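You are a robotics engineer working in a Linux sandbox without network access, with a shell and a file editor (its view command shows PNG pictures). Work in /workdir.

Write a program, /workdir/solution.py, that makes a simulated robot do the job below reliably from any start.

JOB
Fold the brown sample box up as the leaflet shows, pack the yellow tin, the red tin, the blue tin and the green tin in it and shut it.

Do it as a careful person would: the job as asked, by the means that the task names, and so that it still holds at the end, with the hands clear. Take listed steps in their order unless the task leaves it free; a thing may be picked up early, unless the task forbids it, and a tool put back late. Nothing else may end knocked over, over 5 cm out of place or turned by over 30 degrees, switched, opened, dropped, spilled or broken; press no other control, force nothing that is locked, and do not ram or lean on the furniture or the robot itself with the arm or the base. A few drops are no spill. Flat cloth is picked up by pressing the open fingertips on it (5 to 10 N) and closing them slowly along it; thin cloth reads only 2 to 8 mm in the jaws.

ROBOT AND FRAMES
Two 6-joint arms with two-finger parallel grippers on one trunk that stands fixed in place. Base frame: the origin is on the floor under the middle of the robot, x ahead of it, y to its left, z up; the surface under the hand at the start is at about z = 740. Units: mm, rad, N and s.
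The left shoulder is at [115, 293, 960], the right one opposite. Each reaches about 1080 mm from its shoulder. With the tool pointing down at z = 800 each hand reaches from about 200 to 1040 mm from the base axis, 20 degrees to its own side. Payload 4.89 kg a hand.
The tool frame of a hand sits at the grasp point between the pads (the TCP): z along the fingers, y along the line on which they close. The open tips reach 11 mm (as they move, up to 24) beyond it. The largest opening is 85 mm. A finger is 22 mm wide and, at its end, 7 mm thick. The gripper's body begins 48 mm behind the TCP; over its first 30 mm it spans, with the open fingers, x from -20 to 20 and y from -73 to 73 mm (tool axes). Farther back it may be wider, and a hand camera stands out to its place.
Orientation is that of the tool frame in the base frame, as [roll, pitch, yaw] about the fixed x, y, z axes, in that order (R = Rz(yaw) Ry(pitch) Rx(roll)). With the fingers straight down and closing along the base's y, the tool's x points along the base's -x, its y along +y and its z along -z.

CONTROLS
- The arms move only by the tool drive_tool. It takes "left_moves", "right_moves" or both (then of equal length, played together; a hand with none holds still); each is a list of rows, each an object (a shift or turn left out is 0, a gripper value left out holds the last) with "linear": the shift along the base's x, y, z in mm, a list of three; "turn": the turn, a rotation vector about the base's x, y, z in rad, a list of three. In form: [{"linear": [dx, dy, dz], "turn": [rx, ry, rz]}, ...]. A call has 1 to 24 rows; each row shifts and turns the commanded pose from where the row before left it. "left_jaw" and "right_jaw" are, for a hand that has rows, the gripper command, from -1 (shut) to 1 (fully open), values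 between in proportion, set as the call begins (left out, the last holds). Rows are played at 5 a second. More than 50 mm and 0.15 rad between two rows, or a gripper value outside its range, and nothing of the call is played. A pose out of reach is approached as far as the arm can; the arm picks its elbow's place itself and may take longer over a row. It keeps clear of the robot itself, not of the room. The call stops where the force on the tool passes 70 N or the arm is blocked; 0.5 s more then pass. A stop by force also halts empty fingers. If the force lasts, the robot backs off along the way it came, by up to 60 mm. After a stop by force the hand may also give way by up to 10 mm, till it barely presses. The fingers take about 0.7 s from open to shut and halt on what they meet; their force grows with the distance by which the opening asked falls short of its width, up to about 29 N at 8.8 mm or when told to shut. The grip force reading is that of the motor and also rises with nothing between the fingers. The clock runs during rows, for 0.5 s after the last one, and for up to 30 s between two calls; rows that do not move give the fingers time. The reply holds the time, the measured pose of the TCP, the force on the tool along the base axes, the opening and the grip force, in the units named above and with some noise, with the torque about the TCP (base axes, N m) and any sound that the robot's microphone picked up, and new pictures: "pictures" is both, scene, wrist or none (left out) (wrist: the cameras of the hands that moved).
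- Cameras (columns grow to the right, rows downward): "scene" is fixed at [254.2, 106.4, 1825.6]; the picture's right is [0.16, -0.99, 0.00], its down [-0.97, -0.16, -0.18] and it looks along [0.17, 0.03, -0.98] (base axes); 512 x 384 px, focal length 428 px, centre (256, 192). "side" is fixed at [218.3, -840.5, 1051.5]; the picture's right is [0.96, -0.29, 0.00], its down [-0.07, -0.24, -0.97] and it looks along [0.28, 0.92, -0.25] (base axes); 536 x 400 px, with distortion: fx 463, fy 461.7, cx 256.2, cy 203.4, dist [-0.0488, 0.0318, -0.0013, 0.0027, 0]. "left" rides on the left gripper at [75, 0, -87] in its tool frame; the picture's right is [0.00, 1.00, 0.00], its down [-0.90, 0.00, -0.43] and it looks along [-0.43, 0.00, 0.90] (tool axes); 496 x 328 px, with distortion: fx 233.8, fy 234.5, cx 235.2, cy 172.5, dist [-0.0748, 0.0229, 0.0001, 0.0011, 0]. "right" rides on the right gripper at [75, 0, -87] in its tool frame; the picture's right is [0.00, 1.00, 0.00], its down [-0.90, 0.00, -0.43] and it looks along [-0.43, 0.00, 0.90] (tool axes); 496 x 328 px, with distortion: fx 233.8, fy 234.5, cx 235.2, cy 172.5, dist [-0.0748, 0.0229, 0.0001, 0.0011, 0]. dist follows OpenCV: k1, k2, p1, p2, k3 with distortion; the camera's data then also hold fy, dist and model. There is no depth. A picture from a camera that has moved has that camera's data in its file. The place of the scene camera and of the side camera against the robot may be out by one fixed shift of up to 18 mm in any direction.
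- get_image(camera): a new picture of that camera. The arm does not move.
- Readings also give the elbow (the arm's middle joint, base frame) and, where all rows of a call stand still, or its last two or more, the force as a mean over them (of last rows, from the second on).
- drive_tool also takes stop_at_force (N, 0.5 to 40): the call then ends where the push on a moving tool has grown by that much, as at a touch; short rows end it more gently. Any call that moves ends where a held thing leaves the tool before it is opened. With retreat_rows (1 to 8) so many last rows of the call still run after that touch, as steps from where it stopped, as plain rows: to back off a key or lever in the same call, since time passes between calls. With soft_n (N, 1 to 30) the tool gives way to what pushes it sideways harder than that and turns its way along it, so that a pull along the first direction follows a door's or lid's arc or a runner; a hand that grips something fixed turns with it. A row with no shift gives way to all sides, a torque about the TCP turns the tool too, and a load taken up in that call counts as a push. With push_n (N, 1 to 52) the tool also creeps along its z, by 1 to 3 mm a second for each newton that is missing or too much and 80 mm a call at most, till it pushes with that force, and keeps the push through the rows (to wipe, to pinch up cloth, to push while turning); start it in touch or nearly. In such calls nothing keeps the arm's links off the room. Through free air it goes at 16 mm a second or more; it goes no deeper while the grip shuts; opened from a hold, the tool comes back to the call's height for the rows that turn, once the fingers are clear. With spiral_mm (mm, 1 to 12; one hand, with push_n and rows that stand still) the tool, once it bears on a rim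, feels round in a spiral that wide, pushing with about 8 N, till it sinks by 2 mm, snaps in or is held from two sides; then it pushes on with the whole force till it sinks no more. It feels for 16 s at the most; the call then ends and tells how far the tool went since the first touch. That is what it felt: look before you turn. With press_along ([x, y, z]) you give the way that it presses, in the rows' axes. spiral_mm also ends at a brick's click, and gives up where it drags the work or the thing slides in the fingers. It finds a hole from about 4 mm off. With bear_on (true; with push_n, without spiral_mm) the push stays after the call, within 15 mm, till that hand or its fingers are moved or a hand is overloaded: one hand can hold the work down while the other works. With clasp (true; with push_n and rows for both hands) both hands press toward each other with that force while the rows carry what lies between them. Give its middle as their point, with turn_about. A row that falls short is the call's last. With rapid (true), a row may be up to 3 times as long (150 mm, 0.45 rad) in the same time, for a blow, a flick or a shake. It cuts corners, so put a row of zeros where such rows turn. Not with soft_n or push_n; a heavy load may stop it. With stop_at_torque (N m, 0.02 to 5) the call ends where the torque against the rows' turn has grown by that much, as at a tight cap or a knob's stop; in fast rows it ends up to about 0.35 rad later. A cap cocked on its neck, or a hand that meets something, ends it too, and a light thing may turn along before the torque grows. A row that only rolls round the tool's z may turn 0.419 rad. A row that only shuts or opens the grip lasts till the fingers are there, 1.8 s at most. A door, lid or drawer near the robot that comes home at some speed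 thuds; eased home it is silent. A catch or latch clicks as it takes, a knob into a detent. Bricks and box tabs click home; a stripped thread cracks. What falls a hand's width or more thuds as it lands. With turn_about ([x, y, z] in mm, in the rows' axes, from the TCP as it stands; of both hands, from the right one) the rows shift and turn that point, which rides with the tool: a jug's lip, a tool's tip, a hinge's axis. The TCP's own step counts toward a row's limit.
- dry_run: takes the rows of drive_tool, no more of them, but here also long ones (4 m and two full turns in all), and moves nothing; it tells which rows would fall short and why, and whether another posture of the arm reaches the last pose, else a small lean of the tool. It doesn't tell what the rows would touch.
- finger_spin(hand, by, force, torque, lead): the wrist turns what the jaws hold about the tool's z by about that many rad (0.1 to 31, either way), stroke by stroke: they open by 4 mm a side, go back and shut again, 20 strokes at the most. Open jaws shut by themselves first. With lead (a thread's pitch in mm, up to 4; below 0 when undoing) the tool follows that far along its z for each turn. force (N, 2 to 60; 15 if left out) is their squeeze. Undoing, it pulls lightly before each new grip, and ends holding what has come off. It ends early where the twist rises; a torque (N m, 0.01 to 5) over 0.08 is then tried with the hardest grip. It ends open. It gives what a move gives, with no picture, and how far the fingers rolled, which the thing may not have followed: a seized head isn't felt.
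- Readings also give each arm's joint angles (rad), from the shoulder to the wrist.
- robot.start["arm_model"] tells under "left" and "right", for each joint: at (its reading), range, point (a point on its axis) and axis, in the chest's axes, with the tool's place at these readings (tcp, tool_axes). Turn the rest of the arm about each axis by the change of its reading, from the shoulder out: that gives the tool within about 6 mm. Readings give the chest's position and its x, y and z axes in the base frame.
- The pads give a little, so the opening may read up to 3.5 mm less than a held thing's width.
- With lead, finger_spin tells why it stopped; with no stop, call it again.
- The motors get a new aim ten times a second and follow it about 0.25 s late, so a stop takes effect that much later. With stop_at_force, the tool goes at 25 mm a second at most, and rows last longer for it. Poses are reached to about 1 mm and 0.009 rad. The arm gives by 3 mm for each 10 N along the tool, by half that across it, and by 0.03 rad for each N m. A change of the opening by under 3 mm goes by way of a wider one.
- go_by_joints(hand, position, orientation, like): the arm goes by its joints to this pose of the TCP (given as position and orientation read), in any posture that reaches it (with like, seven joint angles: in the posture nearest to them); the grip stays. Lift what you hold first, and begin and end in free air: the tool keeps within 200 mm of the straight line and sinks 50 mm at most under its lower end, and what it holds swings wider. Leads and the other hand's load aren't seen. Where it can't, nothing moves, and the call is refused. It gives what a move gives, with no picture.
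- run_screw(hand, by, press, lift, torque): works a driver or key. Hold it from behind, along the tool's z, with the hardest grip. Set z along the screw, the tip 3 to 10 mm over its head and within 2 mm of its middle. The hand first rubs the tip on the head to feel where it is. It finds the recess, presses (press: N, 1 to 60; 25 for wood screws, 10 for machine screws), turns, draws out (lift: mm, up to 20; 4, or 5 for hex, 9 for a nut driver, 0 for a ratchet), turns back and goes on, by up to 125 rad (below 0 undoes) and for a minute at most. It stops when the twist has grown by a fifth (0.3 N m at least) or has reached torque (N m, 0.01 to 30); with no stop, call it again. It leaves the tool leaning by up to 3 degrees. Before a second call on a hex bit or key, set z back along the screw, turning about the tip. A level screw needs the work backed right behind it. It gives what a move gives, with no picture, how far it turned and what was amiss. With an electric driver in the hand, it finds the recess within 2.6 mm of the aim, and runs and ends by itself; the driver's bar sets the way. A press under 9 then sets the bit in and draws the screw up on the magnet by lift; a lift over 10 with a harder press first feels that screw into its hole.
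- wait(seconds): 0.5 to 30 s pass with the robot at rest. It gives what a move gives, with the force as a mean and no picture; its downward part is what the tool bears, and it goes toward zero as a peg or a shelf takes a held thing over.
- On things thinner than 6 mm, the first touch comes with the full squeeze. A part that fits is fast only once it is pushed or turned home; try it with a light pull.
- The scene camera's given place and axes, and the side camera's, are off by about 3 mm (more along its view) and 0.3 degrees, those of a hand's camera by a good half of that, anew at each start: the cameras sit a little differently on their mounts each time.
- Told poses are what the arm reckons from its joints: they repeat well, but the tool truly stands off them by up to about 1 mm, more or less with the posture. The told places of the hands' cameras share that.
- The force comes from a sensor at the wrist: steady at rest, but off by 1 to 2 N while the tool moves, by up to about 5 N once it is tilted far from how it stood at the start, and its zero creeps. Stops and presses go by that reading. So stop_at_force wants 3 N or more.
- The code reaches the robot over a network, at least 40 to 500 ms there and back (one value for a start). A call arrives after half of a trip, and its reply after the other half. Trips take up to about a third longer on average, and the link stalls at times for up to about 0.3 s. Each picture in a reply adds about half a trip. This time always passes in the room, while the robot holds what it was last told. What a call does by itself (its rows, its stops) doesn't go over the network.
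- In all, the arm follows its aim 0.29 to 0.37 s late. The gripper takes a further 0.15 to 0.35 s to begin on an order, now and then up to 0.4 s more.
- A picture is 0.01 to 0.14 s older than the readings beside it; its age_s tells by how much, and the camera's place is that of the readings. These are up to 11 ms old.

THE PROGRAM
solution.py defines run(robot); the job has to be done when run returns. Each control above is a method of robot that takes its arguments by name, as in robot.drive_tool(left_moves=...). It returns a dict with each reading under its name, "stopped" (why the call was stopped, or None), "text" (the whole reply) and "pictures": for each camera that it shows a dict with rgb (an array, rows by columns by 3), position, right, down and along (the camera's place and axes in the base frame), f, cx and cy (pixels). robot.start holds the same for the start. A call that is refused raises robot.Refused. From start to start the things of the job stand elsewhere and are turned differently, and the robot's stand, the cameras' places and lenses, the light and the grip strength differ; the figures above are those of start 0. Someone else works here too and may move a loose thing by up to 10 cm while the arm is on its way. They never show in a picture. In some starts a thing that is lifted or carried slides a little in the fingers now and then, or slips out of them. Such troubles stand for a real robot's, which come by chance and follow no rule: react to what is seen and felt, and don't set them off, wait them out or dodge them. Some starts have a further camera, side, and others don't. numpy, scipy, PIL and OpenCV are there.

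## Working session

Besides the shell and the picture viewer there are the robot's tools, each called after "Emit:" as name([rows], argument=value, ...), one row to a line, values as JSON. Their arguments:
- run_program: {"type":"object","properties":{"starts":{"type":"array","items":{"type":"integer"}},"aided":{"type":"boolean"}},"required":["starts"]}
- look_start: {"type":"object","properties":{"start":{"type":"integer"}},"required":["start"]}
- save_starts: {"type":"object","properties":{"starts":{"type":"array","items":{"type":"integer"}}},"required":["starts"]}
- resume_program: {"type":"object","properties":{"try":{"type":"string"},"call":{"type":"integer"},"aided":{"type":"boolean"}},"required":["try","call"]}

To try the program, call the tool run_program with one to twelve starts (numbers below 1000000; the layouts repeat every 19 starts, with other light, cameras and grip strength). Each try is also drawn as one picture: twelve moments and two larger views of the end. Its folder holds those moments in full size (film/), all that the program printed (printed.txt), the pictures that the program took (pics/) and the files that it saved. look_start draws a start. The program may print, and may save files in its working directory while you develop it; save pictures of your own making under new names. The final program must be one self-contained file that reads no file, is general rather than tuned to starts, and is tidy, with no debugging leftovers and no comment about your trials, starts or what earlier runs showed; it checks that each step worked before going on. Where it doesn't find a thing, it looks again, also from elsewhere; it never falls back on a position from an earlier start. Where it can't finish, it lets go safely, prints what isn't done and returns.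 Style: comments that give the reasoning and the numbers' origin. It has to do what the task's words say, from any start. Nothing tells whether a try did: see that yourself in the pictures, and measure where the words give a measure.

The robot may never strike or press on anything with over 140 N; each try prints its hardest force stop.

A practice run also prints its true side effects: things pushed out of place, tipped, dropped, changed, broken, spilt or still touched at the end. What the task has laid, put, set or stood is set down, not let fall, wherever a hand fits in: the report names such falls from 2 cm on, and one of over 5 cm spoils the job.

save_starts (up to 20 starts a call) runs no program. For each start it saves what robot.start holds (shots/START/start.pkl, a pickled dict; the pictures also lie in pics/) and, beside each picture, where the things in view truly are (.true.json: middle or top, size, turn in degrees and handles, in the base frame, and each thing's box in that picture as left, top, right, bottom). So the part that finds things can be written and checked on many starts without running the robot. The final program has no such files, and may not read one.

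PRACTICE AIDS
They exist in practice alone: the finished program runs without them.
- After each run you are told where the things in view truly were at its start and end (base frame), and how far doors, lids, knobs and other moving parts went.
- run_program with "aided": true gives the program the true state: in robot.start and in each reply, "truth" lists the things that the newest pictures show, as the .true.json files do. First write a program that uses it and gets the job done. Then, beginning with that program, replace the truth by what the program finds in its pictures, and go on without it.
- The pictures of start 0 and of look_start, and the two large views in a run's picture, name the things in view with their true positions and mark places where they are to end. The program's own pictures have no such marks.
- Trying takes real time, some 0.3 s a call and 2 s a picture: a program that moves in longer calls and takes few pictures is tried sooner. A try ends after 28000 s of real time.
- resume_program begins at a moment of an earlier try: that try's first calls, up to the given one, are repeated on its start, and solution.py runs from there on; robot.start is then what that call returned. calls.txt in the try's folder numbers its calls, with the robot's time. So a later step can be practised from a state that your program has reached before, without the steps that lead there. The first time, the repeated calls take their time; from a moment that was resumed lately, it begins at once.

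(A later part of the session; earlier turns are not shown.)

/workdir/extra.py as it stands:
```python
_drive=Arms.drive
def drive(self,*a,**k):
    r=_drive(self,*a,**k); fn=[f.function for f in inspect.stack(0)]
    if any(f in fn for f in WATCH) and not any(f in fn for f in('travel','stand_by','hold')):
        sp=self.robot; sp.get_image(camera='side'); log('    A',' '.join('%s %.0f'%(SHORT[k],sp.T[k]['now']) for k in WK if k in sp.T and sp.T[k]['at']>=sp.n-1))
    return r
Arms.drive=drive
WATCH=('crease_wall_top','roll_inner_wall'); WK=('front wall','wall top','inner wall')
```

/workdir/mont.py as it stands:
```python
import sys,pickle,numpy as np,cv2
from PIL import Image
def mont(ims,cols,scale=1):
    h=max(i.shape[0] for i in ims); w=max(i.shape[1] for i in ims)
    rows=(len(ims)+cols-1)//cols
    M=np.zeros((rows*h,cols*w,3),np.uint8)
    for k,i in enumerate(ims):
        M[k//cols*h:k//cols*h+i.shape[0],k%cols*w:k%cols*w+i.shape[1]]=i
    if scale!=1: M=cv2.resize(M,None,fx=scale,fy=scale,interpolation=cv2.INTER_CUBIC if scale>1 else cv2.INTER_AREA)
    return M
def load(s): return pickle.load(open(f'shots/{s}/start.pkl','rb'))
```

```bash
cd /workdir && sed -n 330,640p sol/e_job.py
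```

```text
        hand.move([point(*station) for station in np.linspace((wall, bend), (30, 112), 14)], rest=5)
        hand.move([point(*station) for station in np.linspace((30, 112), (wall, 60), 8)])
        hand.open(26)
        hand.move([point(wall, 64, 75)], step=25)
        self.view(hand, 'wall top')
        if self.folds['wall top'] < 35:
            raise Trouble('the wall top is not creased')

    def roll_inner_wall(self):
        """Leaflet step 5. One finger backs the front wall; the other rolls the inner wall over the ears and down."""
        hand = self.left
        self.hold(self.right, (0, -40), tool(90, -45), 'front wall', 'inner wall')

        def go(jaw, stations, **options):
            """A station is Y and z of the outer fingertip, the tool's lean and the opening that the jaws will have."""
            hand.jaw = hand.width = jaw
            self.drive({hand: [hand.poses([(np.array([0, y, z]), tool(0, lean))], (0, width / 2), width=width)[0]
                               for y, z, lean, width in stations]}, **options)

        hand.travel(np.array([0, 170, 120]), tool(0, 35), self.over(), width=60)
        go(60, [(190, 50, 60, 60)])
        go(60, [(165, 14, 60, 60), (120, 14, 60, 60), (85, 26, 60, 60), (70, 33, 60, 60), (70, 33, 58, 46)], step=8)
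        go(46, [(70, 33, 58, 46), (70, 33, 52, 46), (70, 33, 46, 34)], rest=2)
        go(34, [(70, 32, lean, 34) for lean in (44, 37, 30, 23)], step=6, rest=2)
        go(34, [(70, 30, lean, 34) for lean in (15, 7, 0)] + [(70, 22, 0, 34)], step=6, rest=2)
        go(24, [(70, 20, 0, 26), (70, 15, 0, 24)], rest=3)
        self.folds.update({'front wall': 47, 'wall top': 35, 'inner wall': 62})  # where it springs to if it does not latch
        # The tabs drag on the floor on their way to the slots. Rising as they squeeze, the fingers take the load off them.
        for _ in range(4):
            hand.move([(np.array([0, FRONT_WALL, z]), tool()) for z in (13, 13, 14, 15, 16, 17, 18, 19)], width=0, rest=2)
            if hand.read('width') < 11.5:
                break
            hand.open(24)
        try:
            hand.check_grip(7, 11.5, 'doubled front wall')
            if self.clicks < 2:
                self.latch_tabs()
        except Trouble:
            hand.open(85)  # the walls spring apart, and would cling between half-open jaws
            raise
        self.folds.update({'front wall': 90, 'wall top': 85, 'inner wall': 95})
        for s in (1, -1):
            self.folds.update({('side', s): 90, ('front ear', s): 90})
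        hand.open(30)
        hand.shift(z=60, step=25)
        self.view(hand)

    def latch_tabs(self):
        """While the left hand keeps the tabs over their slots, with a grip that lets them slide, the right presses on the wall's top."""
        presser = self.right
        self.left.jaw = 5.0
        self.left.move([(np.array([0, FRONT_WALL, 15]), tool())], rest=2)
        presser.lift_off()
        presser.move([(np.array([0, -80, 90]), tool(90, -45))], width=0)
        presser.move([(np.array(tip), FROM_AFAR) for tip in ((110, -40, 90), (100, 64, 90), (56, 64, 76))], step=30, rest=1)
        presser.touch(24, 'top of the front wall')
        presser.shift(z=-4, step=2, rest=2)
        while self.clicks < 2 and presser.force()[2] < 35 and presser.tip()[2] > 49:
            presser.shift(z=-2, rest=2)
        presser.move([(np.array([x, y, 90]), FROM_AFAR) for x, y in ((70, 64), (110, 40), (110, -80))], step=30)
        self.stand_by(presser)
        if self.clicks < 2:
            raise Trouble('the tabs have not clicked into their slots')

    def fold_back_ear(self, s):
        """Leaflet step 6. The left hand holds the front wall at the corner that is out of the right hand's way."""
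        self.stand_by(self.right)
        self.take_wall(self.left, (-48 * s, FRONT_WALL), tool(), 7, 12)
        self.view(self.right, ('back ear', s))
        self.fold_ear(self.right, -1, s)
        self.left.open(30)
        self.left.shift(z=70, step=30)

    def wall_point(self, angle, up=0):
        """The grip on the front wall with the floor tipped up by the angle."""
        return BACK_CREASE + rx(angle) @ [0, 69 + FRONT_WALL, 14.7 + up], tool(0, -angle)

    def fold_back_wall(self):
        """Leaflet step 7. Tipping the tray upright creases the back wall while the mat keeps the lid straight."""
        hand = self.right
        self.stand_by(*self.hands, away=300)
        self.take_wall(hand, (0, FRONT_WALL), tool(), 7, 12)
        hand.move([self.wall_point(a) for a in np.linspace(5, 93, 16)], rest=10)
        hand.check_grip(7, 12, 'front wall')
        # The crease springs back to about 36 degrees. Let go there, the box stays on its lid, ready for the wings.
        hand.move([self.wall_point(a) for a in np.linspace(85, 36, 8)], rest=1)
        self.folds['back wall'], self.tipped = 36, True
        hand.open(34)
        hand.move([self.wall_point(36, 70)], step=25)
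        self.view(hand, 'back wall')
        if not self.tipped or self.folds['back wall'] < 22:
            raise Trouble('the back wall is not creased')

    def hold_lid(self, holder, crease):
        if holder is self.left:  # leaning less, to stay over the tipped tray
            self.hold(holder, (0, -160), tool(90, 30), crease)
        else:
            self.hold(holder, (40, -200), tool(90, -45), crease)

    def fold_wing(self, s):
        """Leaflet step 8. A wing has to lean in a little, or it would land on the side as the lid shuts."""
        wing = 'wing', s
        worker = self.right if s > 0 else self.left
        self.hold_lid(self.other(worker), wing)
        yaw = worker.possible_yaw(180, [s * 100, -190, 0])  # the camera on the far side, clear of the other arm
        flap = Flap(worker, (s * 82, -183), (s, 0), 39.5, tool(yaw))
        worker.travel(*flap.point(48, 40), self.over(), width=10)
        if self.folds[wing] < 24:
            flap.pry(self.folds[wing], 62)
        self.folds[wing] = 97
        flap.fold(180, 29, 2, -20 if s > 0 else 0)
        self.view(worker, wing)
        if self.folds[wing] < 88:
            raise Trouble('the wing does not stay in')

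    def fold_flap(self):
        """Leaflet step 9. Only the flap's spring against the front wall keeps the lid shut, so it is not overbent."""
        self.hold_lid(self.left, 'flap')
        flap = Flap(self.right, (0, -245), (0, -1), 40, tool(90))
        self.right.travel(*flap.point(48, 40), self.over(), width=10)
        if self.folds['flap'] < 24:
            flap.pry(self.folds['flap'], 62)
        self.folds['flap'] = 60
        flap.fold(114, 29, 0.5, 0)
        self.view(self.right, 'flap')
        if self.folds['flap'] < 45:
            raise Trouble('the flap does not stay in')

    def right_tray(self):
        """Sets the tray down on its floor again."""
        hand = self.left
        self.stand_by(*self.hands, away=330)
        self.view(hand, 'back wall')
        if self.tipped:
            angle = self.folds['back wall']
            hand.travel(*self.wall_point(angle, 75), self.over() + 20, width=36)
            hand.move([self.wall_point(angle, 5)], step=25)
            hand.jaw = hand.width = 0.0
            hand.move([self.wall_point(a) for a in np.linspace(angle, 0, 7)], rest=2)
            hand.check_grip(7, 12, 'front wall')
            self.tipped = False
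            hand.open(30)
            self.view(hand)
        if self.tipped:
            raise Trouble('the tray does not stay on its floor')

    # ------------------------------------------------------------ packing

    def tins_in(self, picture, middle, half):
        """The places of the tins that the picture shows near middle."""
        found = {colour: find_tin(picture, colour, middle, half) for colour in TIN_HUES}
        return {colour: place for colour, (score, place) in found.items() if score > 0.78}

    def seek_tin(self, colour):
        """Where a tin is: asks the scene camera, then the left hand's camera from several places along the mat."""
        hand = self.left
        for y in (None, 250, 50, -150, 400):
            if y is not None:
                hand.travel(np.array([430, y, 260]), tool(), 260, frame=BASE)
            tins = self.tins_in(self.picture('scene' if y is None else 'left'), np.array([480, -50]), np.array([320, 520]))
            if colour in tins:
                return tins[colour]
        raise Trouble(f'the {colour} tin is not to be seen')

    def tin_grip(self, place, others):
        """The tool's axes and lean for a tin: clear of other tins and the tray's walls, and leaning out near the arm's foot."""
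        out = place[:2] - self.left.foot
        lean = np.degrees(np.arcsin(np.clip((350 - np.linalg.norm(out)) / 260, 0, 0.4)))  # the wrist is 260 from the tips

        def room(yaw):
            """Up to the 16 that a finger needs round its middle."""
            fingers = [place + side * rz(yaw)[:, 1] for side in (-34, 34)]
            return min([np.linalg.norm(finger - other) - 20 for finger in fingers for other in others]
                       + [abs(max(np.abs(self.box.into(finger)[:2]) - [86, 65])) - 3 for finger in fingers] + [16])

        yaw = max(heading(out) + np.array([0, -15, 15, -30, 30, -45, 45, -60, 60, -75, 75, -90]), key=room)
        return rz(yaw - self.box.angle + 90) @ tool(-90, -lean), lean

    def take_tin(self, colour):
        """Grips a tin. Gives the fingertips' height and the tool's lean."""
        hand = self.left
        place = self.seek_tin(colour)
        for _ in range(3):
            hand.travel(self.box.into(place) + 100 * UP, self.tin_grip(place, [])[0], self.over(), width=56)
            tins = self.tins_in(self.picture('left'), place, 150)
            if colour not in tins:
                raise Trouble(f'the {colour} tin is not where it was seen')
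            place, expected = tins.pop(colour), place
            if np.linalg.norm(place - expected) < 25:
                break
        axes, lean = self.tin_grip(place, tins.values())
        low = 11 + 11 * sin(lean)
        at = self.box.into(place)
        hand.move([(at + z * UP, axes) for z in (66, 34)], step=25, rest=1)
        if hand.move([(at + low * UP, axes)], step=5, stop_at_force=8) and hand.tip()[2] > low + 5:
            raise Trouble(f'the fingers came down on something beside the {colour} tin')
        hand.pinch(*TIN_GRIP, f'{colour} tin')
        return low, lean

    def pack_tin(self, colour, slot):
        hand = self.left
        if colour not in self.packed:
            low, lean = self.take_tin(colour)
            hand.travel(np.array([*slot, low + 58]), tool(-90, -lean), low + 58)  # the tin's bottom clears the walls by 10
            hand.shift(z=-44, step=20, rest=2)
            hand.check_grip(*TIN_GRIP, f'{colour} tin')
            hand.touch(24, "box's floor")
            hand.check_grip(*TIN_GRIP, f'{colour} tin')
            self.packed.add(colour)
            hand.open(50)
            hand.shift(z=90, step=30)
        self.view(hand)
        place = self.tins_in(self.picture('left'), self.box.origin, 130).get(colour)
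        if place is None or np.abs(self.box.into(place)[:2] - slot).max() > 12:
            self.packed.remove(colour)
            raise Trouble(f'the {colour} tin does not stand in its place in the box')

    # ------------------------------------------------------------ shutting

    def shut_lid(self):
        """Leaflet step 10. The right hand's open jaws take back wall and lid round together; the left tucks the flap in."""
        front, back = self.left, self.right
        self.stand_by(back, away=330)
        self.view(front)
        leaning = tool(-90, 45)
        front.travel(np.array([0, FRONT_WALL - 7.8, 68]), leaning, 110, width=60)
        front.press('front wall', 22)

        def upper(place, pitch=35):
            return back.poses([(place, tool(0, pitch - 90))], (0, 42.5))[0]

        def lower(pitch):
            """The lower fingertip against the upright back wall; the upper one, 85 away, rides on the lid."""
            return back.poses([(np.array([0, -70.3, 29]), tool(0, pitch - 90))], (0, -42.5))[0]

        def tuck(y, z):
            return front.poses([(np.array([0, y, z]), leaning)], (-11, 0))[0]

        back.travel(np.array([0, -284, 135]), tool(0, -55), self.over(), width=85)
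        self.drive({back: [upper(np.array([0, -240, 95]))]})
        sweep = (30, 165), (37, 160), (45, 155), (55, 148), (65, 140), (75, 132), (85, 124), (90, 119)
        self.drive({back: [upper(BACK_CREASE + rx(-a) @ [0, -r, -CARD / 2]) for a, r in sweep]}, step=12, rest=2)
        lid_crease = BACK_CREASE + 48 * UP
        self.drive({back: [upper(lid_crease + rx(a) @ [0, 70, CARD / 2]) for a in range(84, 44, -6)] + [lower(35), lower(40)]},
                   step=10, rest=2)
        self.folds.update({'back wall': 90, 'lid': 90, 'flap': 88})
        front.lift_off()
        front.move([(np.array([0, 115, 70]), leaning)])
        self.drive({back: [lower(pitch) for pitch in (44, 48, 52)]}, rest=2)
        self.drive({front: [tuck(100, 95), tuck(72, 85), tuck(60, 76), tuck(54, 70)]}, step=8, rest=2)
        self.drive({back: [lower(pitch) for pitch in (54, 56, 58, 60, 62)],
                    front: [tuck(54, 70), tuck(54, 69), tuck(54, 68), tuck(55, 68), tuck(57, 68)]}, rest=2)
        self.drive({front: [tuck(110, 90)]})
        self.drive({back: [lower(pitch) for pitch in (66, 69, 72, 74, 75)]}, rest=3)
        back.shift(y=-70, z=110)
        self.stand_by(back)
        # Seen at a slant, a gaping lid shows against the mat beyond the box.
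        self.view(front, 'lid', 'back wall', x=max((-70, 70), key=lambda x: self.mat.room(self.box.out([-2 * x, 30, 0]))))
        if self.folds['back wall'] + self.folds['lid'] < 174:
            raise Trouble('the lid is not shut')

    # ------------------------------------------------------------ the whole

    def steps(self):
        yield 'find the blank', self.survey
        first = self.first_side()
        yield 'fold the first side up', lambda: self.fold_side(first)
        yield 'make room for the front', lambda: self.place_box(FRONT_STAGE, (88 * first, -30), 90, 1, 7)
        yield 'fold the second side up', lambda: self.fold_side(-first)
        yield 'fold the near front ear in', lambda: self.fold_front_ear(-1)
        yield 'fold the far front ear in', lambda: self.fold_front_ear(1)
        yield 'fold the front wall up', self.raise_front_wall
        yield 'crease the wall top', self.crease_wall_top
        yield 'roll the inner wall over', self.roll_inner_wall
        yield 'make room for the back', lambda: self.place_box(BACK_STAGE, (0, FRONT_WALL), 0, 7, 12)
        yield 'fold the far back ear in', lambda: self.fold_back_ear(1)
        yield 'fold the near back ear in', lambda: self.fold_back_ear(-1)
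        yield 'fold the back wall up', self.fold_back_wall
        yield 'fold the near wing in', lambda: self.fold_wing(-1)
        yield 'fold the far wing in', lambda: self.fold_wing(1)
        yield 'fold the flap in', self.fold_flap
        yield 'set the tray down', self.right_tray
        for colour, slot in zip(TIN_HUES, SLOTS):
            yield f'pack the {colour} tin', lambda: self.pack_tin(colour, slot)
        yield 'shut the lid', self.shut_lid

    def attempt(self, name, step):
        for _ in range(4):
            try:
                step()
                return True
            except (Trouble, self.robot.Refused) as trouble:
                print(f'Trying to {name}: {trouble}')
                try:
                    self.let_go()
                    if isinstance(trouble, Lost):
                        self.search()
                except (Trouble, self.robot.Refused) as trouble:
                    print(f'Letting go: {trouble}')
        return False


def run(robot):
    job = Job(robot)
    for name, step in job.steps():
        if not job.attempt(name, step):
            print(f'Not done: could not {name}, and so did none of the steps after it.')
            return
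    job.stand_by(*job.hands, away=300)
    print('The box is folded, packed and shut.')
```

```bash
cd /workdir && mv extra.py extra_watch.py && ./lgs 32 29 14 16 | head -90
```

```text
== 14 fold the flap in (call 261, t 566)
#263 pry:572/fold_flap |r [0.8 -304.1 3.2] F[0 -1 0] w9.7 
#264 pry:574/fold_flap |r [0.9 -304.1 0.4] F[0 0 2] w9.7 touch 
#265 pry:579/fold_flap |r [0.5 -303.7 0.8] F[0 0 0] w9.7 
#266 pry:584/fold_flap |r [-0.4 -295.9 1.2] F[0 -7 0] w9.7 
#267 pry:589/fold_flap |r [-0.2 -295.8 1.3] F[0 -13 0] w9.7 
#268 swing:594/pry |r [-0.5 -292.1 18] F[-1 -13 2] w9.7 
#269 swing:594/pry |r [-0.4 -276.4 35.5] F[-1 -8 8] w9.7 
#270 pry:602/fold_flap |r [-0.9 -302 3.1] F[-1 0 0] w9.7 
#271 fold:610/fold_flap |r [-0.9 -301.9 3.3] F[0 0 1] w9.7 
#272 fold:611/fold_flap |r [-0.5 -277.3 20.3] F[-1 -5 2] w9.7 
#273 fold:612/fold_flap |r [-0.8 -246 28.6] F[0 -4 -1] w9.7 
#275 fold:614/fold_flap |r [-0.9 -261.2 60.4] F[0 0 0] w9.7 
 L #277 right (457.8 -120.9 7.0) gap 1.5 n77 1.00 tipped Fl=60~1 | T err [0.5 1.1] -0 tilt 39; S+ 88 S- 88 WT 71 be+ 88 be- 89 BW 39 w+ 98 w- 97 Fl 60
== 15 set the tray down (call 277, t 592)
 L #283 left (458.0 -121.1 6.9) gap 0.8 n127 0.99 tipped BW=40~0 | T err [0.4 2.3] 0 tilt 39; S+ 88 S- 88 fe+ 90 fe- 90 FW 90 WT 71 IW 107 be+ 88 be- 89 Fl 60
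#285 right_tray:1051 |l [-0.1 21.7 102.8] F[1 0 3] w36.1 
#286 right_tray:1053 |l [0.2 64.5 18.9] F[0 0 9] w9.2 
#287 open:492/right_tray |l [-0.2 64.3 20.2] F[0 0 3] w30.4 
 L #289 left (455.8 -140.1 6.9) gap 19.2 n86 0.85 BAD BW=-13~0 | T err [5.4 67] 0 tilt 40; S+ 84 S- 84 fe+ 88 fe- 88 FW 53 WT 44 IW 70 be+ 88 be- 89 Fl 59
#290 look:732/view |l [-0.3 84.7 303.2] F[0 0 1] w29.9 
#292 look:734/view |l [-0.1 84.7 182.9] F[0 0 1] w29.9 
 L #292 left (448.4 -74.5 6.9) gap 47.6 n238 0.84 tipped BW=40~0 | T err [4.8 1] 0 tilt 40; fe+ 88 fe- 88 FW 53 WT 44 IW 70 w+ 98 w- 97 Fl 59
!! Trying to set the tray down: the tray does not stay on its floor
#293 let_go:777 |l [3.8 37.3 183.4] F[0 0 1] w29.9 
#294 let_go:777 |r [-23.7 -376 157.9] F[0 0 -1] w9.7 
 L #298 left (452.1 -74.0 7.1) gap 4.3 n108 0.84 tipped BW=44~0 | T err [1.1 0.9] -0 tilt 40; S+ 84 S- 84 fe+ 88 fe- 88 FW 53 WT 44 IW 70 be+ 88 be- 89 Fl 59
#300 right_tray:1051 |l [-0.5 14 109] F[1 0 3] w36.1 
#301 right_tray:1053 |l [2 55 51.8] F[0 0 7] w0.0 STOP stopped in row 9 (left hand): the force on the tool passed its limit at 83 N (the readings are from after the stop)
!! Trying to set the tray down: stopped in row 9 (left hand): the force on the tool passed its limit at 83 N (the readings are from after the stop); the commanded pose is
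#302 open:492/let_go |l [1.9 55.3 52.3] F[0 0 2] w14.1 
#303 let_go:777 |l [1.6 54.8 162.7] F[0 0 1] w14.1 
#304 let_go:777 |r [-23.4 -330.3 163.6] F[0 0 -1] w9.7 
 L #308 left (456.6 -66.0 5.0) gap 14.5 n108 0.89 BW=37~0 | T err [-3.5 1.4] 1 tilt 0; S+ 84 S- 84 IW 70 be+ 88 be- 89 BW 38 w+ 98 w- 97 Fl 59
== 16 pack the yellow tin (call 308, t 658)
 tins #309 scene
 tins #311 left yellow [-120.5 365.5] err [-0.5 0.5 14] red [-49.3 369.8] err [-1 -1 14] blue [15.8 340] err [-0.5 1 14] green [86.8 342.7] err [-1 1 14]
 tins #313 left yellow [-120.5 365.5] err [-0.5 0.5 14] red [-49.6 366.8] err [-1 2 14]
#314 take_tin:1108/pack_tin |l [-119.9 364.8 33.8] F[0 0 1] w55.7 
#315 take_tin:1109/pack_tin |l [-119.9 365.3 13.2] F[1 0 2] w55.7 
#316 pinch:497/take_tin |l [-120.4 365.7 10.8] F[1 0 2] w40.0 
#318 pack_tin:1119 |l [32.7 -26.3 27.2] F[0 0 2] w40.0 
#319 touch:529/pack_tin |l [32.7 -26.4 9.8] F[0 0 0] w40.0 touch 
#320 open:492/pack_tin |l [32.7 -26.9 11.4] F[0 0 0] w50.4 
#321 pack_tin:1125 |l [32.5 -26.6 101.3] F[0 0 0] w50.4 
 L #323 left (445.8 -44.1 6.8) gap 28.9 n100 0.86 | T err [4.7 -21.6] -1 tilt 0; S+ 84 S- 84 fe+ 87 fe- 87 FW 49 WT 42 IW 70 w- 97 Fl 59
 tins #324 left
!! Trying to pack the yellow tin: the yellow tin does not stand in its place in the box
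#325 let_go:777 |l [10.8 61.9 177.6] F[0 0 0] w50.4 
#326 let_go:777 |r [-18.5 -360.2 176.7] F[-1 0 0] w9.7 
 tins #328 scene red [-30.3 346.6] err [-1 0.5 14]
 tins #330 left red [-30.1 348.1] err [-1 -1 14] blue [34.1 316.3] err [-0.5 1 14] green [105.2 317] err [-1 1 14]
 tins #332 left red [-30.1 348.1] err [-1 -1 14] blue [32.8 318] err [1 -0.5 14] green [103.9 318.6] err [0.5 -0.5 14]
 tins #334 left yellow [40.6 -50] err [-1 0 13] green [105 315.5] err [-1 2.5 14]
 tins #336 left yellow [38.9 -51.3] err [0.5 1.5 13]
#337 take_tin:1108/pack_tin |l [38.9 -51.1 33.6] F[0 0 0] w56.3 
#338 take_tin:1109/pack_tin |l [39.6 -51.5 11.1] F[0 0 0] w56.3 
#339 pinch:497/take_tin |l [39.6 -51.5 8.4] F[0 0 0] w39.6 
#341 pack_tin:1119 |l [32.2 -26.6 24.4] F[0 0 -1] w39.6 
#342 touch:529/pack_tin |l [32.4 -26.9 8.5] F[0 -1 2] w39.6 touch 
#343 open:492/pack_tin |l [32.4 -26.9 10.2] F[0 0 1] w50.4 
#344 pack_tin:1125 |l [32.5 -26.8 100.3] F[0 0 0] w50.4 
 L #346 left (447.0 -47.4 6.9) gap 3.9 n86 0.79 | T err [4.7 -19.3] 0 tilt 0; S- 84 fe+ 87 fe- 87 FW 49 WT 42 IW 70 w+ 98 w- 97 Fl 59
 tins #347 left
!! Trying to pack the yellow tin: the yellow tin does not stand in its place in the box
#348 let_go:777 |l [-0.9 88.9 177.1] F[0 0 1] w50.4 
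#349 let_go:777 |r [-7.4 -247.7 176.9] F[0 0 0] w9.7 
 tins #351 scene red [-30 350.1] err [-1 0.5 14]
 tins #353 left red [-29.8 351.6] err [-1 -1 14] blue [34.3 319.6] err [-0.5 1 14] green [105.5 321.5] err [-1 -0.5 14]
 tins #355 left red [-29.8 351.6] err [-1 -1 14] blue [33 321.3] err [1 -0.5 14] green [104 321.7] err [0.5 -0.5 14]
 tins #357 left yellow [30.2 -24.4] err [0 0 13] green [103.8 320.2] err [0.5 1 14]
 tins #359 left
!! Trying to pack the yellow tin: the yellow tin is not where it was seen
#360 let_go:777 |l [30.1 -24.2 176.8] F[0 0 0] w56.3 
#361 let_go:777 |r [-6.9 -250.7 177] F[0 0 0] w9.7 
 tins #363 scene red [-30 350.1] err [-1 0.5 14]
 tins #365 left red [-29.8 351.6] err [-1 -1 14] blue [34.3 319.6] err [-0.5 1 14] green [105.5 321.5] err [-1 -0.5 14]
 tins #367 left red [-29.8 351.6] err [-1 -1 14] blue [34.4 321.1] err [-0.5 -0.5 14] green [104 321.7] err [0.5 -0.5 14]
 tins #369 left yellow [30.2 -24.4] err [0 0 13]
 tins #371 left
!! Trying to pack the yellow tin: the yellow tin is not where it was seen
#372 let_go:777 |l [30.5 -24.1 177.2] F[0 0 1] w56.3 
#373 let_go:777 |r [-8 -250.7 176.9] F[0 0 0] w9.7 
 T #375 err [4.7 -19.3] 0 tilt 0; WT 42 IW 70 be+ 85 be- 89 BW 38 w+ 98 w- 97 Fl 59
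!! Not done: pack the yellow tin
```

```bash
cd /workdir && ./lgs 32 29 7 8 | cut -c1-140 | head -50; ls runs/032_start29/pics | tail -40 | tr '\n' ' '; cat show.py
```

```text
== 7 roll the inner wall over (call 124, t 272)
#126 roll:939 |l [0.1 174.8 76.8] F[0 0 -1] w60.1 
#127 roll:940 |l [0.1 60.6 55.4] F[1 2 1] w60.5 
#128 roll:941 |l [0.1 57.3 54.2] F[1 2 0] w49.3 left-tool 
#129 roll:941 |l [-0 58.8 48] F[0 -2 5] w47.5 
#130 roll:942 |l [0.2 56.5 44.8] F[1 2 4] w32.8 left-tool 
#131 roll:942 |l [1.1 54.2 40.1] F[0 2 6] w34.8 
#132 roll:943 |l [0.7 53.3 23.5] F[2 3 6] w35.2 
#133 roll:944 |l [0.6 58.4 17.4] F[-1 2 8] w25.3 
#134 roll:948 |l [0.4 66.1 14.9] F[4 0 -6] w9.2 
#135 latch:966/roll |l [0.4 66.2 13] F[1 2 -1] w9.2 
#136 lift_off:543/latch |r [-0.6 -39.8 25.8] F[0 0 -1] w24.9 
#137 latch:968/roll |r [-0.3 -80.5 89.5] F[0 -1 -1] w0.0 
#138 latch:969/roll |r [55 64 75.8] F[-4 -1 0] w0.0 
#139 touch:529/latch |r [55.8 63.3 57.6] F[-1 0 1] w0.0 touch 
#140 latch:971/roll |r [55.8 63.3 57.3] F[-2 -1 11] w0.0 
#141 latch:973/roll |r [55.8 63.4 57.2] F[-1 -2 17] w0.0 
#142 latch:973/roll |r [55.9 63.5 57.1] F[-3 -2 22] w0.0 
#143 latch:973/roll |r [56.2 63.6 56.7] F[-3 -3 28] w0.0 
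#144 latch:973/roll |r [56.2 63.6 56.6] F[-3 -3 30] w0.0 
#145 latch:973/roll |r [56.2 63.3 55.2] F[-4 -5 33] w0.0 heard: click, click
#146 latch:974/roll |r [109.5 -80.3 89.6] F[0 0 -1] w0.0 
#148 open:492/roll |l [-0.1 65.1 13.8] F[0 0 0] w29.7 
#149 roll:959 |l [-0.2 65.4 74] F[0 -1 -1] w29.7 
 L #151 left (452.6 -117.5 -9.8) gap 1.4 n127 0.99 | T err [0.3 0.6] -0 tilt 0; S+ 89 S- 89 fe+ 90 fe- 90 FW 90 WT 78 IW 101
== 8 make room for the back (call 151, t 329)
 L #154 left (452.2 -117.4 -9.7) gap 0.6 n178 1.00 | T err [0.7 0.6] -0 tilt 0; S+ 89 S- 89 fe+ 90 fe- 90 FW 90 WT 78 IW 101
#155 take_wall:802/place_box |l [-0.6 65.4 15.7] F[0 0 0] w36.7 
#156 pinch:497/take_wall |l [-0.6 65.3 14.1] F[0 0 0] w9.7 
#157 place_box:834 |l [-14.3 61.2 18.6] F[1 0 -1] w9.7 
#158 place_box:837 |l [-0.9 65.4 16.1] F[0 0 0] w9.2 
#159 open:492/place_box |l [-0.9 65.7 16.6] F[0 0 0] w36.3 
#160 place_box:839 |l [-0.8 65.6 118.8] F[0 0 -1] w36.3 
 L #161 left (454.9 -119.8 5.4) gap 1.2 n179 1.00 | T err [1.2 0.7] -0 tilt 0; S+ 89 S- 89 fe+ 90 fe- 90 FW 90 WT 77 IW 102

367_left.json 367_left.png 368_left.json 368_left.png 372_scene.json 372_scene.png 374_left.json 374_left.png 376_left.json 376_left.png 378_left.json 378_left.png 380_left.json 380_left.png 390_left.json 390_left.png 391_left.json 391_left.png 396_scene.json 396_scene.png 398_left.json 398_left.png 400_left.json 400_left.png 402_left.json 402_left.png 404_left.json 404_left.png 408_scene.json 408_scene.png 410_left.json 410_left.png 412_left.json 412_left.png 414_left.json 414_left.png 416_left.json 416_left.png 420_side.json 420_side.png # usage: show.py run cols scale pat[:x0,y0,x1,y1] ...
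import sys,glob,re
from mont import *
run=sorted(glob.glob('runs/%03d_*'%int(sys.argv[1].split('.')[0])))[0] if sys.argv[1].isdigit() else sys.argv[1]
ims=[]
for a in sys.argv[4:]:
    pat,_,crop=a.partition(':')
    fs=sorted(glob.glob(f'{run}/film/*.png')) if pat=='film' else sorted(f for f in glob.glob(f'{run}/pics/*.png')+glob.glob(f'{run}/film/*.png')+glob.glob(f'{run}/*.png') if re.search(pat,f.split('/')[-1]))
    for f in fs:
        if f.endswith('film.png'): continue
        i=np.array(Image.open(f).convert('RGB'))
        if crop: x0,y0,x1,y1=map(int,crop.split(',')); i=i[y0:y1,x0:x1]
        s=float(sys.argv[3]); i=cv2.resize(i,None,fx=s,fy=s,interpolation=cv2.INTER_CUBIC if s>1 else cv2.INTER_AREA)
        cv2.putText(i,f.split('/')[-1][:-4],(2,12),0,.45,(255,0,0),1); ims.append(i)
M=mont(ims,min(len(ims),int(sys.argv[2]))); Image.fromarray(M).save('v/a.png'); print(len(ims),M.shape)
```

```bash
cd /workdir && ./lg 32 29 8 15 | grep "^ L\|^==" | cut -c1-200; python show.py runs/032_start29 3 1 '^(366|367|368|376|378|380)_left'
```

```text
== 8 make room for the back (call 151, t 329)
 L #154 left (452.2 -117.4 -9.7) gap 0.6 n178 1.00 | T err [0.7 0.6] -0 tilt 0; S+ 89 S- 89 fe+ 90 fe- 90 FW 90 WT 78 IW 101
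 L #161 left (454.9 -119.8 5.4) gap 1.2 n179 1.00 | T err [1.2 0.7] -0 tilt 0; S+ 89 S- 89 fe+ 90 fe- 90 FW 90 WT 77 IW 102
== 9 fold the far back ear in (call 161, t 346)
 L #164 left (455.5 -119.7 5.3) gap 0.8 n186 1.00 | T err [0.6 0.6] -0 tilt 0; S+ 89 S- 89 fe+ 90 fe- 90 FW 90 WT 77 IW 102
 L #168 right (456.2 -119.2 5.4) gap 1.1 n126 1.00 be+=-1~1 | T err [-0.2 0.3] -0 tilt 0; S+ 89 S- 89 fe+ 90 fe- 90 FW 90 WT 76 IW 104
 L #177 right (456.4 -119.6 6.0) gap 2.0 n155 1.00 be+=84~17 | T err [0.7 0.6] 0 tilt 0; S+ 90 S- 89 fe+ 90 fe- 90 FW 90 WT 76 IW 104 be+ 86
== 10 fold the near back ear in (call 179, t 382)
 L #182 left (456.1 -119.5 5.7) gap 0.9 n126 1.00 | T err [1 0.4] 0 tilt 0; S+ 90 S- 89 fe+ 90 fe- 90 FW 90 WT 75 IW 104 be+ 86
 L #186 right (456.6 -120.2 6.3) gap 2.4 n155 1.00 be-=-1~0 | T err [0.5 1.2] -0 tilt 0; S+ 90 S- 89 fe+ 90 fe- 90 FW 90 WT 74 IW 106 be+ 86
 L #196 right (456.9 -120.2 6.3) gap 0.3 n162 1.00 be-=92~17 | T err [0.1 0.2] -0 tilt 0; S+ 90 S- 89 fe+ 90 fe- 90 FW 90 WT 74 IW 106 be+ 86 be- 86
== 11 fold the back wall up (call 198, t 424)
 L #201 right (457.0 -119.0 6.4) gap 1.4 n166 0.99 | T err [0 0] -0 tilt 0; S+ 90 S- 89 fe+ 90 fe- 90 FW 90 WT 73 IW 106 be+ 86 be- 86
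 L #210 right (455.8 -119.6 7.1) gap 3.1 n92 1.00 tipped BW=36~20 | T err [1.4 0.7] -0 tilt 39; S+ 90 S- 89 be+ 88 be- 89 BW 39
== 12 fold the near wing in (call 210, t 452)
 L #214 left (455.8 -121.3 7.1) gap 1.7 n116 0.85 tipped w-=2~3 | T err [1.6 2.4] -0 tilt 39; fe- 90 FW 90 WT 72 IW 107 be+ 88 BW 39
 L #218 left (455.8 -121.5 7.2) gap 0.5 n113 0.85 tipped w-=3~3 | T err [1.7 2.6] -0 tilt 39; FW 90 WT 72 IW 107 be+ 88 be- 89 BW 39
 L #234 left (456.1 -122.8 7.5) gap 2.2 n104 0.85 tipped w-=97~1 | T err [2.5 3.7] -1 tilt 39; FW 90 WT 72 IW 107 be+ 88 be- 89 BW 39 w- 98
== 13 fold the far wing in (call 234, t 501)
 L #240 right (458.5 -119.4 6.7) gap 6.2 n89 1.00 tipped w+=-0~1 | T err [-0.3 0.7] 0 tilt 39; S+ 89 S- 88 WT 72 be+ 88 be- 89 BW 39 w- 98
 L #244 right (458.4 -119.4 6.7) gap 0.2 n88 0.99 tipped w+=-0~1 | T err [-0.2 0.7] 0 tilt 39; S+ 89 S- 88 WT 72 be+ 88 be- 89 BW 39 w- 98
 L #261 right (458.3 -119.9 6.8) gap 0.8 n88 1.00 tipped w+=98~1 | T err [-0.1 0.2] 0 tilt 39; S+ 88 S- 88 WT 72 be+ 88 be- 89 BW 39 w+ 98 w- 97
== 14 fold the flap in (call 261, t 566)
 L #277 right (457.8 -120.9 7.0) gap 1.5 n77 1.00 tipped Fl=60~1 | T err [0.5 1.1] -0 tilt 39; S+ 88 S- 88 WT 71 be+ 88 be- 89 BW 39 w+ 98 w- 97 Fl 60
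== 15 set the tray down (call 277, t 592)
 L #283 left (458.0 -121.1 6.9) gap 0.8 n127 0.99 tipped BW=40~0 | T err [0.4 2.3] 0 tilt 39; S+ 88 S- 88 fe+ 90 fe- 90 FW 90 WT 71 IW 107 be+ 88 be- 89 Fl 60
 L #289 left (455.8 -140.1 6.9) gap 19.2 n86 0.85 BAD BW=-13~0 | T err [5.4 67] 0 tilt 40; S+ 84 S- 84 fe+ 88 fe- 88 FW 53 WT 44 IW 70 be+ 88 be- 89 Fl 59
 L #292 left (448.4 -74.5 6.9) gap 47.6 n238 0.84 tipped BW=40~0 | T err [4.8 1] 0 tilt 40; fe+ 88 fe- 88 FW 53 WT 44 IW 70 w+ 98 w- 97 Fl 59
 L #298 left (452.1 -74.0 7.1) gap 4.3 n108 0.84 tipped BW=44~0 | T err [1.1 0.9] -0 tilt 40; S+ 84 S- 84 fe+ 88 fe- 88 FW 53 WT 44 IW 70 be+ 88 be- 89 Fl 59
 L #308 left (456.6 -66.0 5.0) gap 14.5 n108 0.89 BW=37~0 | T err [-3.5 1.4] 1 tilt 0; S+ 84 S- 84 IW 70 be+ 88 be- 89 BW 38 w+ 98 w- 97 Fl 59
5 (656, 1488, 3)
```

View /workdir/v/a.png

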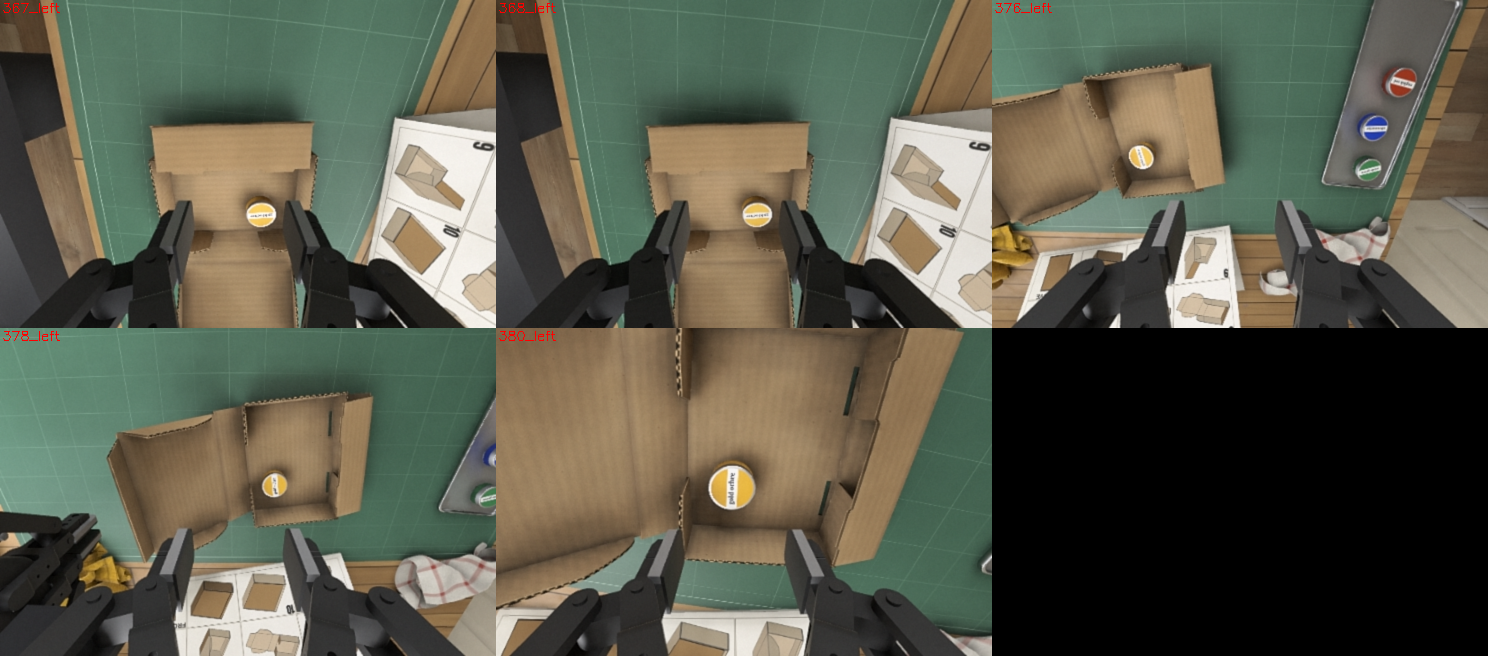

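```bash
cd /workdir && ./lg 32 36 16 21 | grep "tins\|^==\|^ L" | cut -c1-220; ls shots/0 shots/0/pics; cat shots/0/pics/000_scene.true.json | head -c 900; cat geo.py | head -40; cat runs/032_start36/pics/$(ls runs/032_start36/pics | tail -2 | head -1)
```

```text
== 16 pack the yellow tin (call 294, t 736)
 tins #295 scene red [42.4 314.2] err [1.5 0.5 14] blue [-23 341.1] err [1 -0.5 14] green [-94.3 335.5] err [1.5 0.5 14]
 tins #297 left red [42.4 314.2] err [1.5 0.5 14] blue [-23 341.1] err [1 -0.5 14] green [-92.8 335.4] err [0 0.5 14]
 tins #299 left yellow [115.1 319.7] err [-0.5 0.5 14] red [43.8 314] err [0 0.5 14] blue [-21.6 339.5] err [-0.5 1 14] green [-92.8 335.4] err [0 0.5 14]
 tins #301 left yellow [113.8 321.3] err [1 -1 14] red [44 315.5] err [0 -1 14]
 L #311 left (524.1 -122.3 5.0) gap 0.9 n110 0.94 | T err [1.8 -0.8] 0 tilt 0; S+ 90 S- 89 fe+ 90 fe- 90 FW 90 WT 72 IW 107 Lid -1 w- 98 Fl 60
 tins #312 left yellow [30.8 -26.8] err [1.9 0.3 13]
== 17 pack the red tin (call 312, t 773)
 tins #313 scene yellow [31.7 -26.5] err [1 0 13] red [41.8 315.9] err [1.5 -1 14] blue [-23.7 341.2] err [1 -0.5 14] green [-95 335.3] err [1.5 0.5 14]
 tins #315 left red [41.7 314.4] err [1.5 0.5 14] blue [-23.7 341.2] err [1 -0.5 14]
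 L #325 left (524.0 -122.4 4.9) gap 0.3 n109 0.92 | T err [1.9 -0.8] 0 tilt 0; S+ 90 S- 89 fe+ 90 fe- 90 FW 90 WT 72 IW 107 Lid -1 w- 98 Fl 60
 tins #326 left yellow [30.8 -26.7] err [2 0.4 13] red [-33.9 -27.2] err [1.5 0.4 13]
== 18 pack the blue tin (call 326, t 802)
 tins #327 scene yellow [31.9 -26.4] err [1 0 13] red [-32.9 -26.9] err [0.5 0 13] blue [-24.1 341.2] err [1 -0.5 14] green [-95.4 335.2] err [1.5 0.5 14]
 tins #329 left blue [-24.1 341.2] err [1 -0.5 14] green [-93.9 335.1] err [0 0.5 14]
 L #339 left (524.0 -122.3 5.0) gap 0.5 n110 0.94 | T err [1.9 -0.9] -0 tilt 0; S+ 90 S- 89 fe+ 90 fe- 90 FW 90 WT 72 IW 107 Lid -1 w- 98 Fl 60
 tins #340 left yellow [30.8 -26.8] err [2 0.3 13] red [-34 -27.1] err [1.5 0.3 13] blue [30.4 19.9] err [1.5 0.8 13]
== 19 pack the green tin (call 340, t 831)
 tins #341 scene yellow [31.8 -26.6] err [1 0 13] red [-33 -26.9] err [0.5 0 13] blue [31.4 20.1] err [0.5 0.5 13] green [-94.5 335.4] err [1.5 0.5 14]
 tins #343 left green [-94.5 335.4] err [1.5 0.5 14]
 L #353 left (523.7 -122.2 4.9) gap 0.7 n108 0.94 | T err [2.2 -1] 0 tilt 0; S+ 90 S- 89 fe+ 90 fe- 90 FW 90 WT 72 IW 107 Lid -1 w- 98 Fl 60
 tins #354 left yellow [30.8 -26.7] err [2.3 0.2 13] red [-33.8 -25.7] err [1.8 -1.3 13] blue [30.3 20] err [1.8 0.7 13] green [-33 19.4] err [1.8 0.7 13]
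== 20 shut the lid (call 354, t 860)
 L #357 left (524.1 -122.2 5.2) gap 1.0 n99 1.00 BW=99~20 | T err [1.8 -1] -0 tilt 0; S+ 90 S- 89 fe+ 90 fe- 90 FW 90 WT 72 IW 107 Lid -1 w- 98 Fl 60
 L #376 right (524.3 -116.3 4.7) gap 6.9 n123 0.94 BW=40~20 Lid=85~20 | T err [1.6 -0.8] 0 tilt 0; S+ 90 fe+ 90 FW 90 WT 72 IW 106 be+ 90 Lid 91 w+ 98 Fl 88
 L #382 left (523.7 -116.5 4.8) gap 0.8 n183 0.97 BW=88~0 | T err [2.2 -0.7] 0 tilt 0; S- 89 fe+ 90 fe- 90 FW 90 WT 72 IW 106 Lid 91 w+ 98 w- 98 Fl 88
 L #401 right (524.6 -114.4 4.9) gap 2.4 n121 0.94 BW=35~20 Lid=90~20 | T err [1.4 -0.7] 0 tilt 0; S+ 90 fe+ 90 FW 90 WT 74 IW 106 be+ 89 Lid 92 w+ 98 Fl 86
 L #407 left (524.0 -114.0 4.8) gap 0.9 n162 0.97 BW=87~0 | T err [1.9 -1.2] 0 tilt 0; S- 89 fe+ 90 fe- 90 FW 90 WT 74 IW 106 Lid 92 w+ 98 w- 98 Fl 86
 L #426 right (524.7 -111.6 4.6) gap 3.0 n121 0.94 BW=35~20 Lid=90~20 | T err [1.2 -0.5] 0 tilt 0; S+ 89 fe+ 90 FW 90 WT 74 IW 106 be+ 89 Lid 92 w+ 98 Fl 86
 L #432 left (524.2 -111.5 4.6) gap 0.8 n164 0.97 BW=87~0 | T err [1.8 -0.6] 0 tilt 0; S- 89 fe+ 90 fe- 90 FW 90 WT 74 IW 106 Lid 92 w+ 98 w- 98 Fl 86
 L #451 right (524.0 -109.6 4.5) gap 2.2 n121 0.94 BW=35~20 Lid=90~20 | T err [1.9 -0.6] 0 tilt 0; S+ 89 fe+ 90 FW 90 WT 74 IW 106 be+ 89 Lid 92 w+ 98 Fl 86
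shots/0:
pics
start.pkl

shots/0/pics:
000_left.json
000_left.png
000_left.true.json
000_right.json
000_right.png
000_right.true.json
000_scene.json
000_scene.png
000_scene.true.json
000_side.json
000_side.png
000_side.true.json
{"time_s": 0.0, "things": [{"name": "brown sample box", "centre": [468.0, -100.0, 741.0], "size": [173.0, 138.0, 3.0], "yaw": 173.0, "tilt": 0, "foot_top_z": [740.0, 743.0], "box": [317, 155, 385, 233]}, {"name": "yellow tin", "centre": [343.0, 262.0, 754.0], "size": [40.0, 40.0, 20.0], "yaw": -122.0, "tilt": 0, "foot_top_z": [744.0, 764.0], "box": [196, 210, 212, 226]}, {"name": "brown sample box inside", "top": [468.0, -101.0, 743.0], "size": [146.0, 101.0], "yaw": 173.0}, {"name": "red tin", "centre": [413.0, 264.0, 754.0], "size": [40.0, 40.0, 20.0], "yaw": -108.0, "tilt": 0, "foot_top_z": [744.0, 764.0], "box": [200, 182, 216, 199]}, {"name": "blue tin", "centre": [478.0, 234.0, 754.0], "size": [40.0, 40.0, 20.0], "yaw": -94.0, "tilt": 0, "foot_top_z": [744.0, 764.0], "box": [216, 160, 232, 177]}, {"name": "green tin", "centre": [548.0, 235.0, 754.0], "size": [40.0, 40.0, 20.0], "yaimport json,numpy as np,cv2
from PIL import Image
def loadpic(path):
    j=json.load(open(path+'.json')); j={k:(np.array(v) if isinstance(v,list) else v) for k,v in j.items()}
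    j['rgb']=np.array(Image.open(path+'.png').convert('RGB')); return j
def project(c,P):
    d=np.asarray(P,float)-c['position']; z=d@c['along']; x=d@c['right']/z; y=d@c['down']/z
    r2=x*x+y*y
    if 'dist' in c:
        k1,k2,p1,p2,k3=c['dist']; g=1+k1*r2+k2*r2*r2+k3*r2**3
        x,y=x*g+2*p1*x*y+p2*(r2+2*x*x),y*g+p1*(r2+2*y*y)+2*p2*x*y
    u=c['f']*x+c['cx']; v=c.get('fy',c['f'])*y+c['cy']
    bad=(z<1)|(r2>2.5)
    return np.where(bad,-1e4,u),np.where(bad,-1e4,v)
{"position": [311.6, 725.7, 1264.7], "right": [-0.9852, -0.1714, 0.0], "down": [-0.0786, 0.4515, -0.8888], "along": [0.1524, -0.8757, -0.4583], "f": 456.9, "cx": 256.2, "cy": 203.4, "fy": 455.6, "dist": [-0.0488, 0.0318, -0.0013, 0.0027, 0], "model": "radial", "age_s": 0.07}
```

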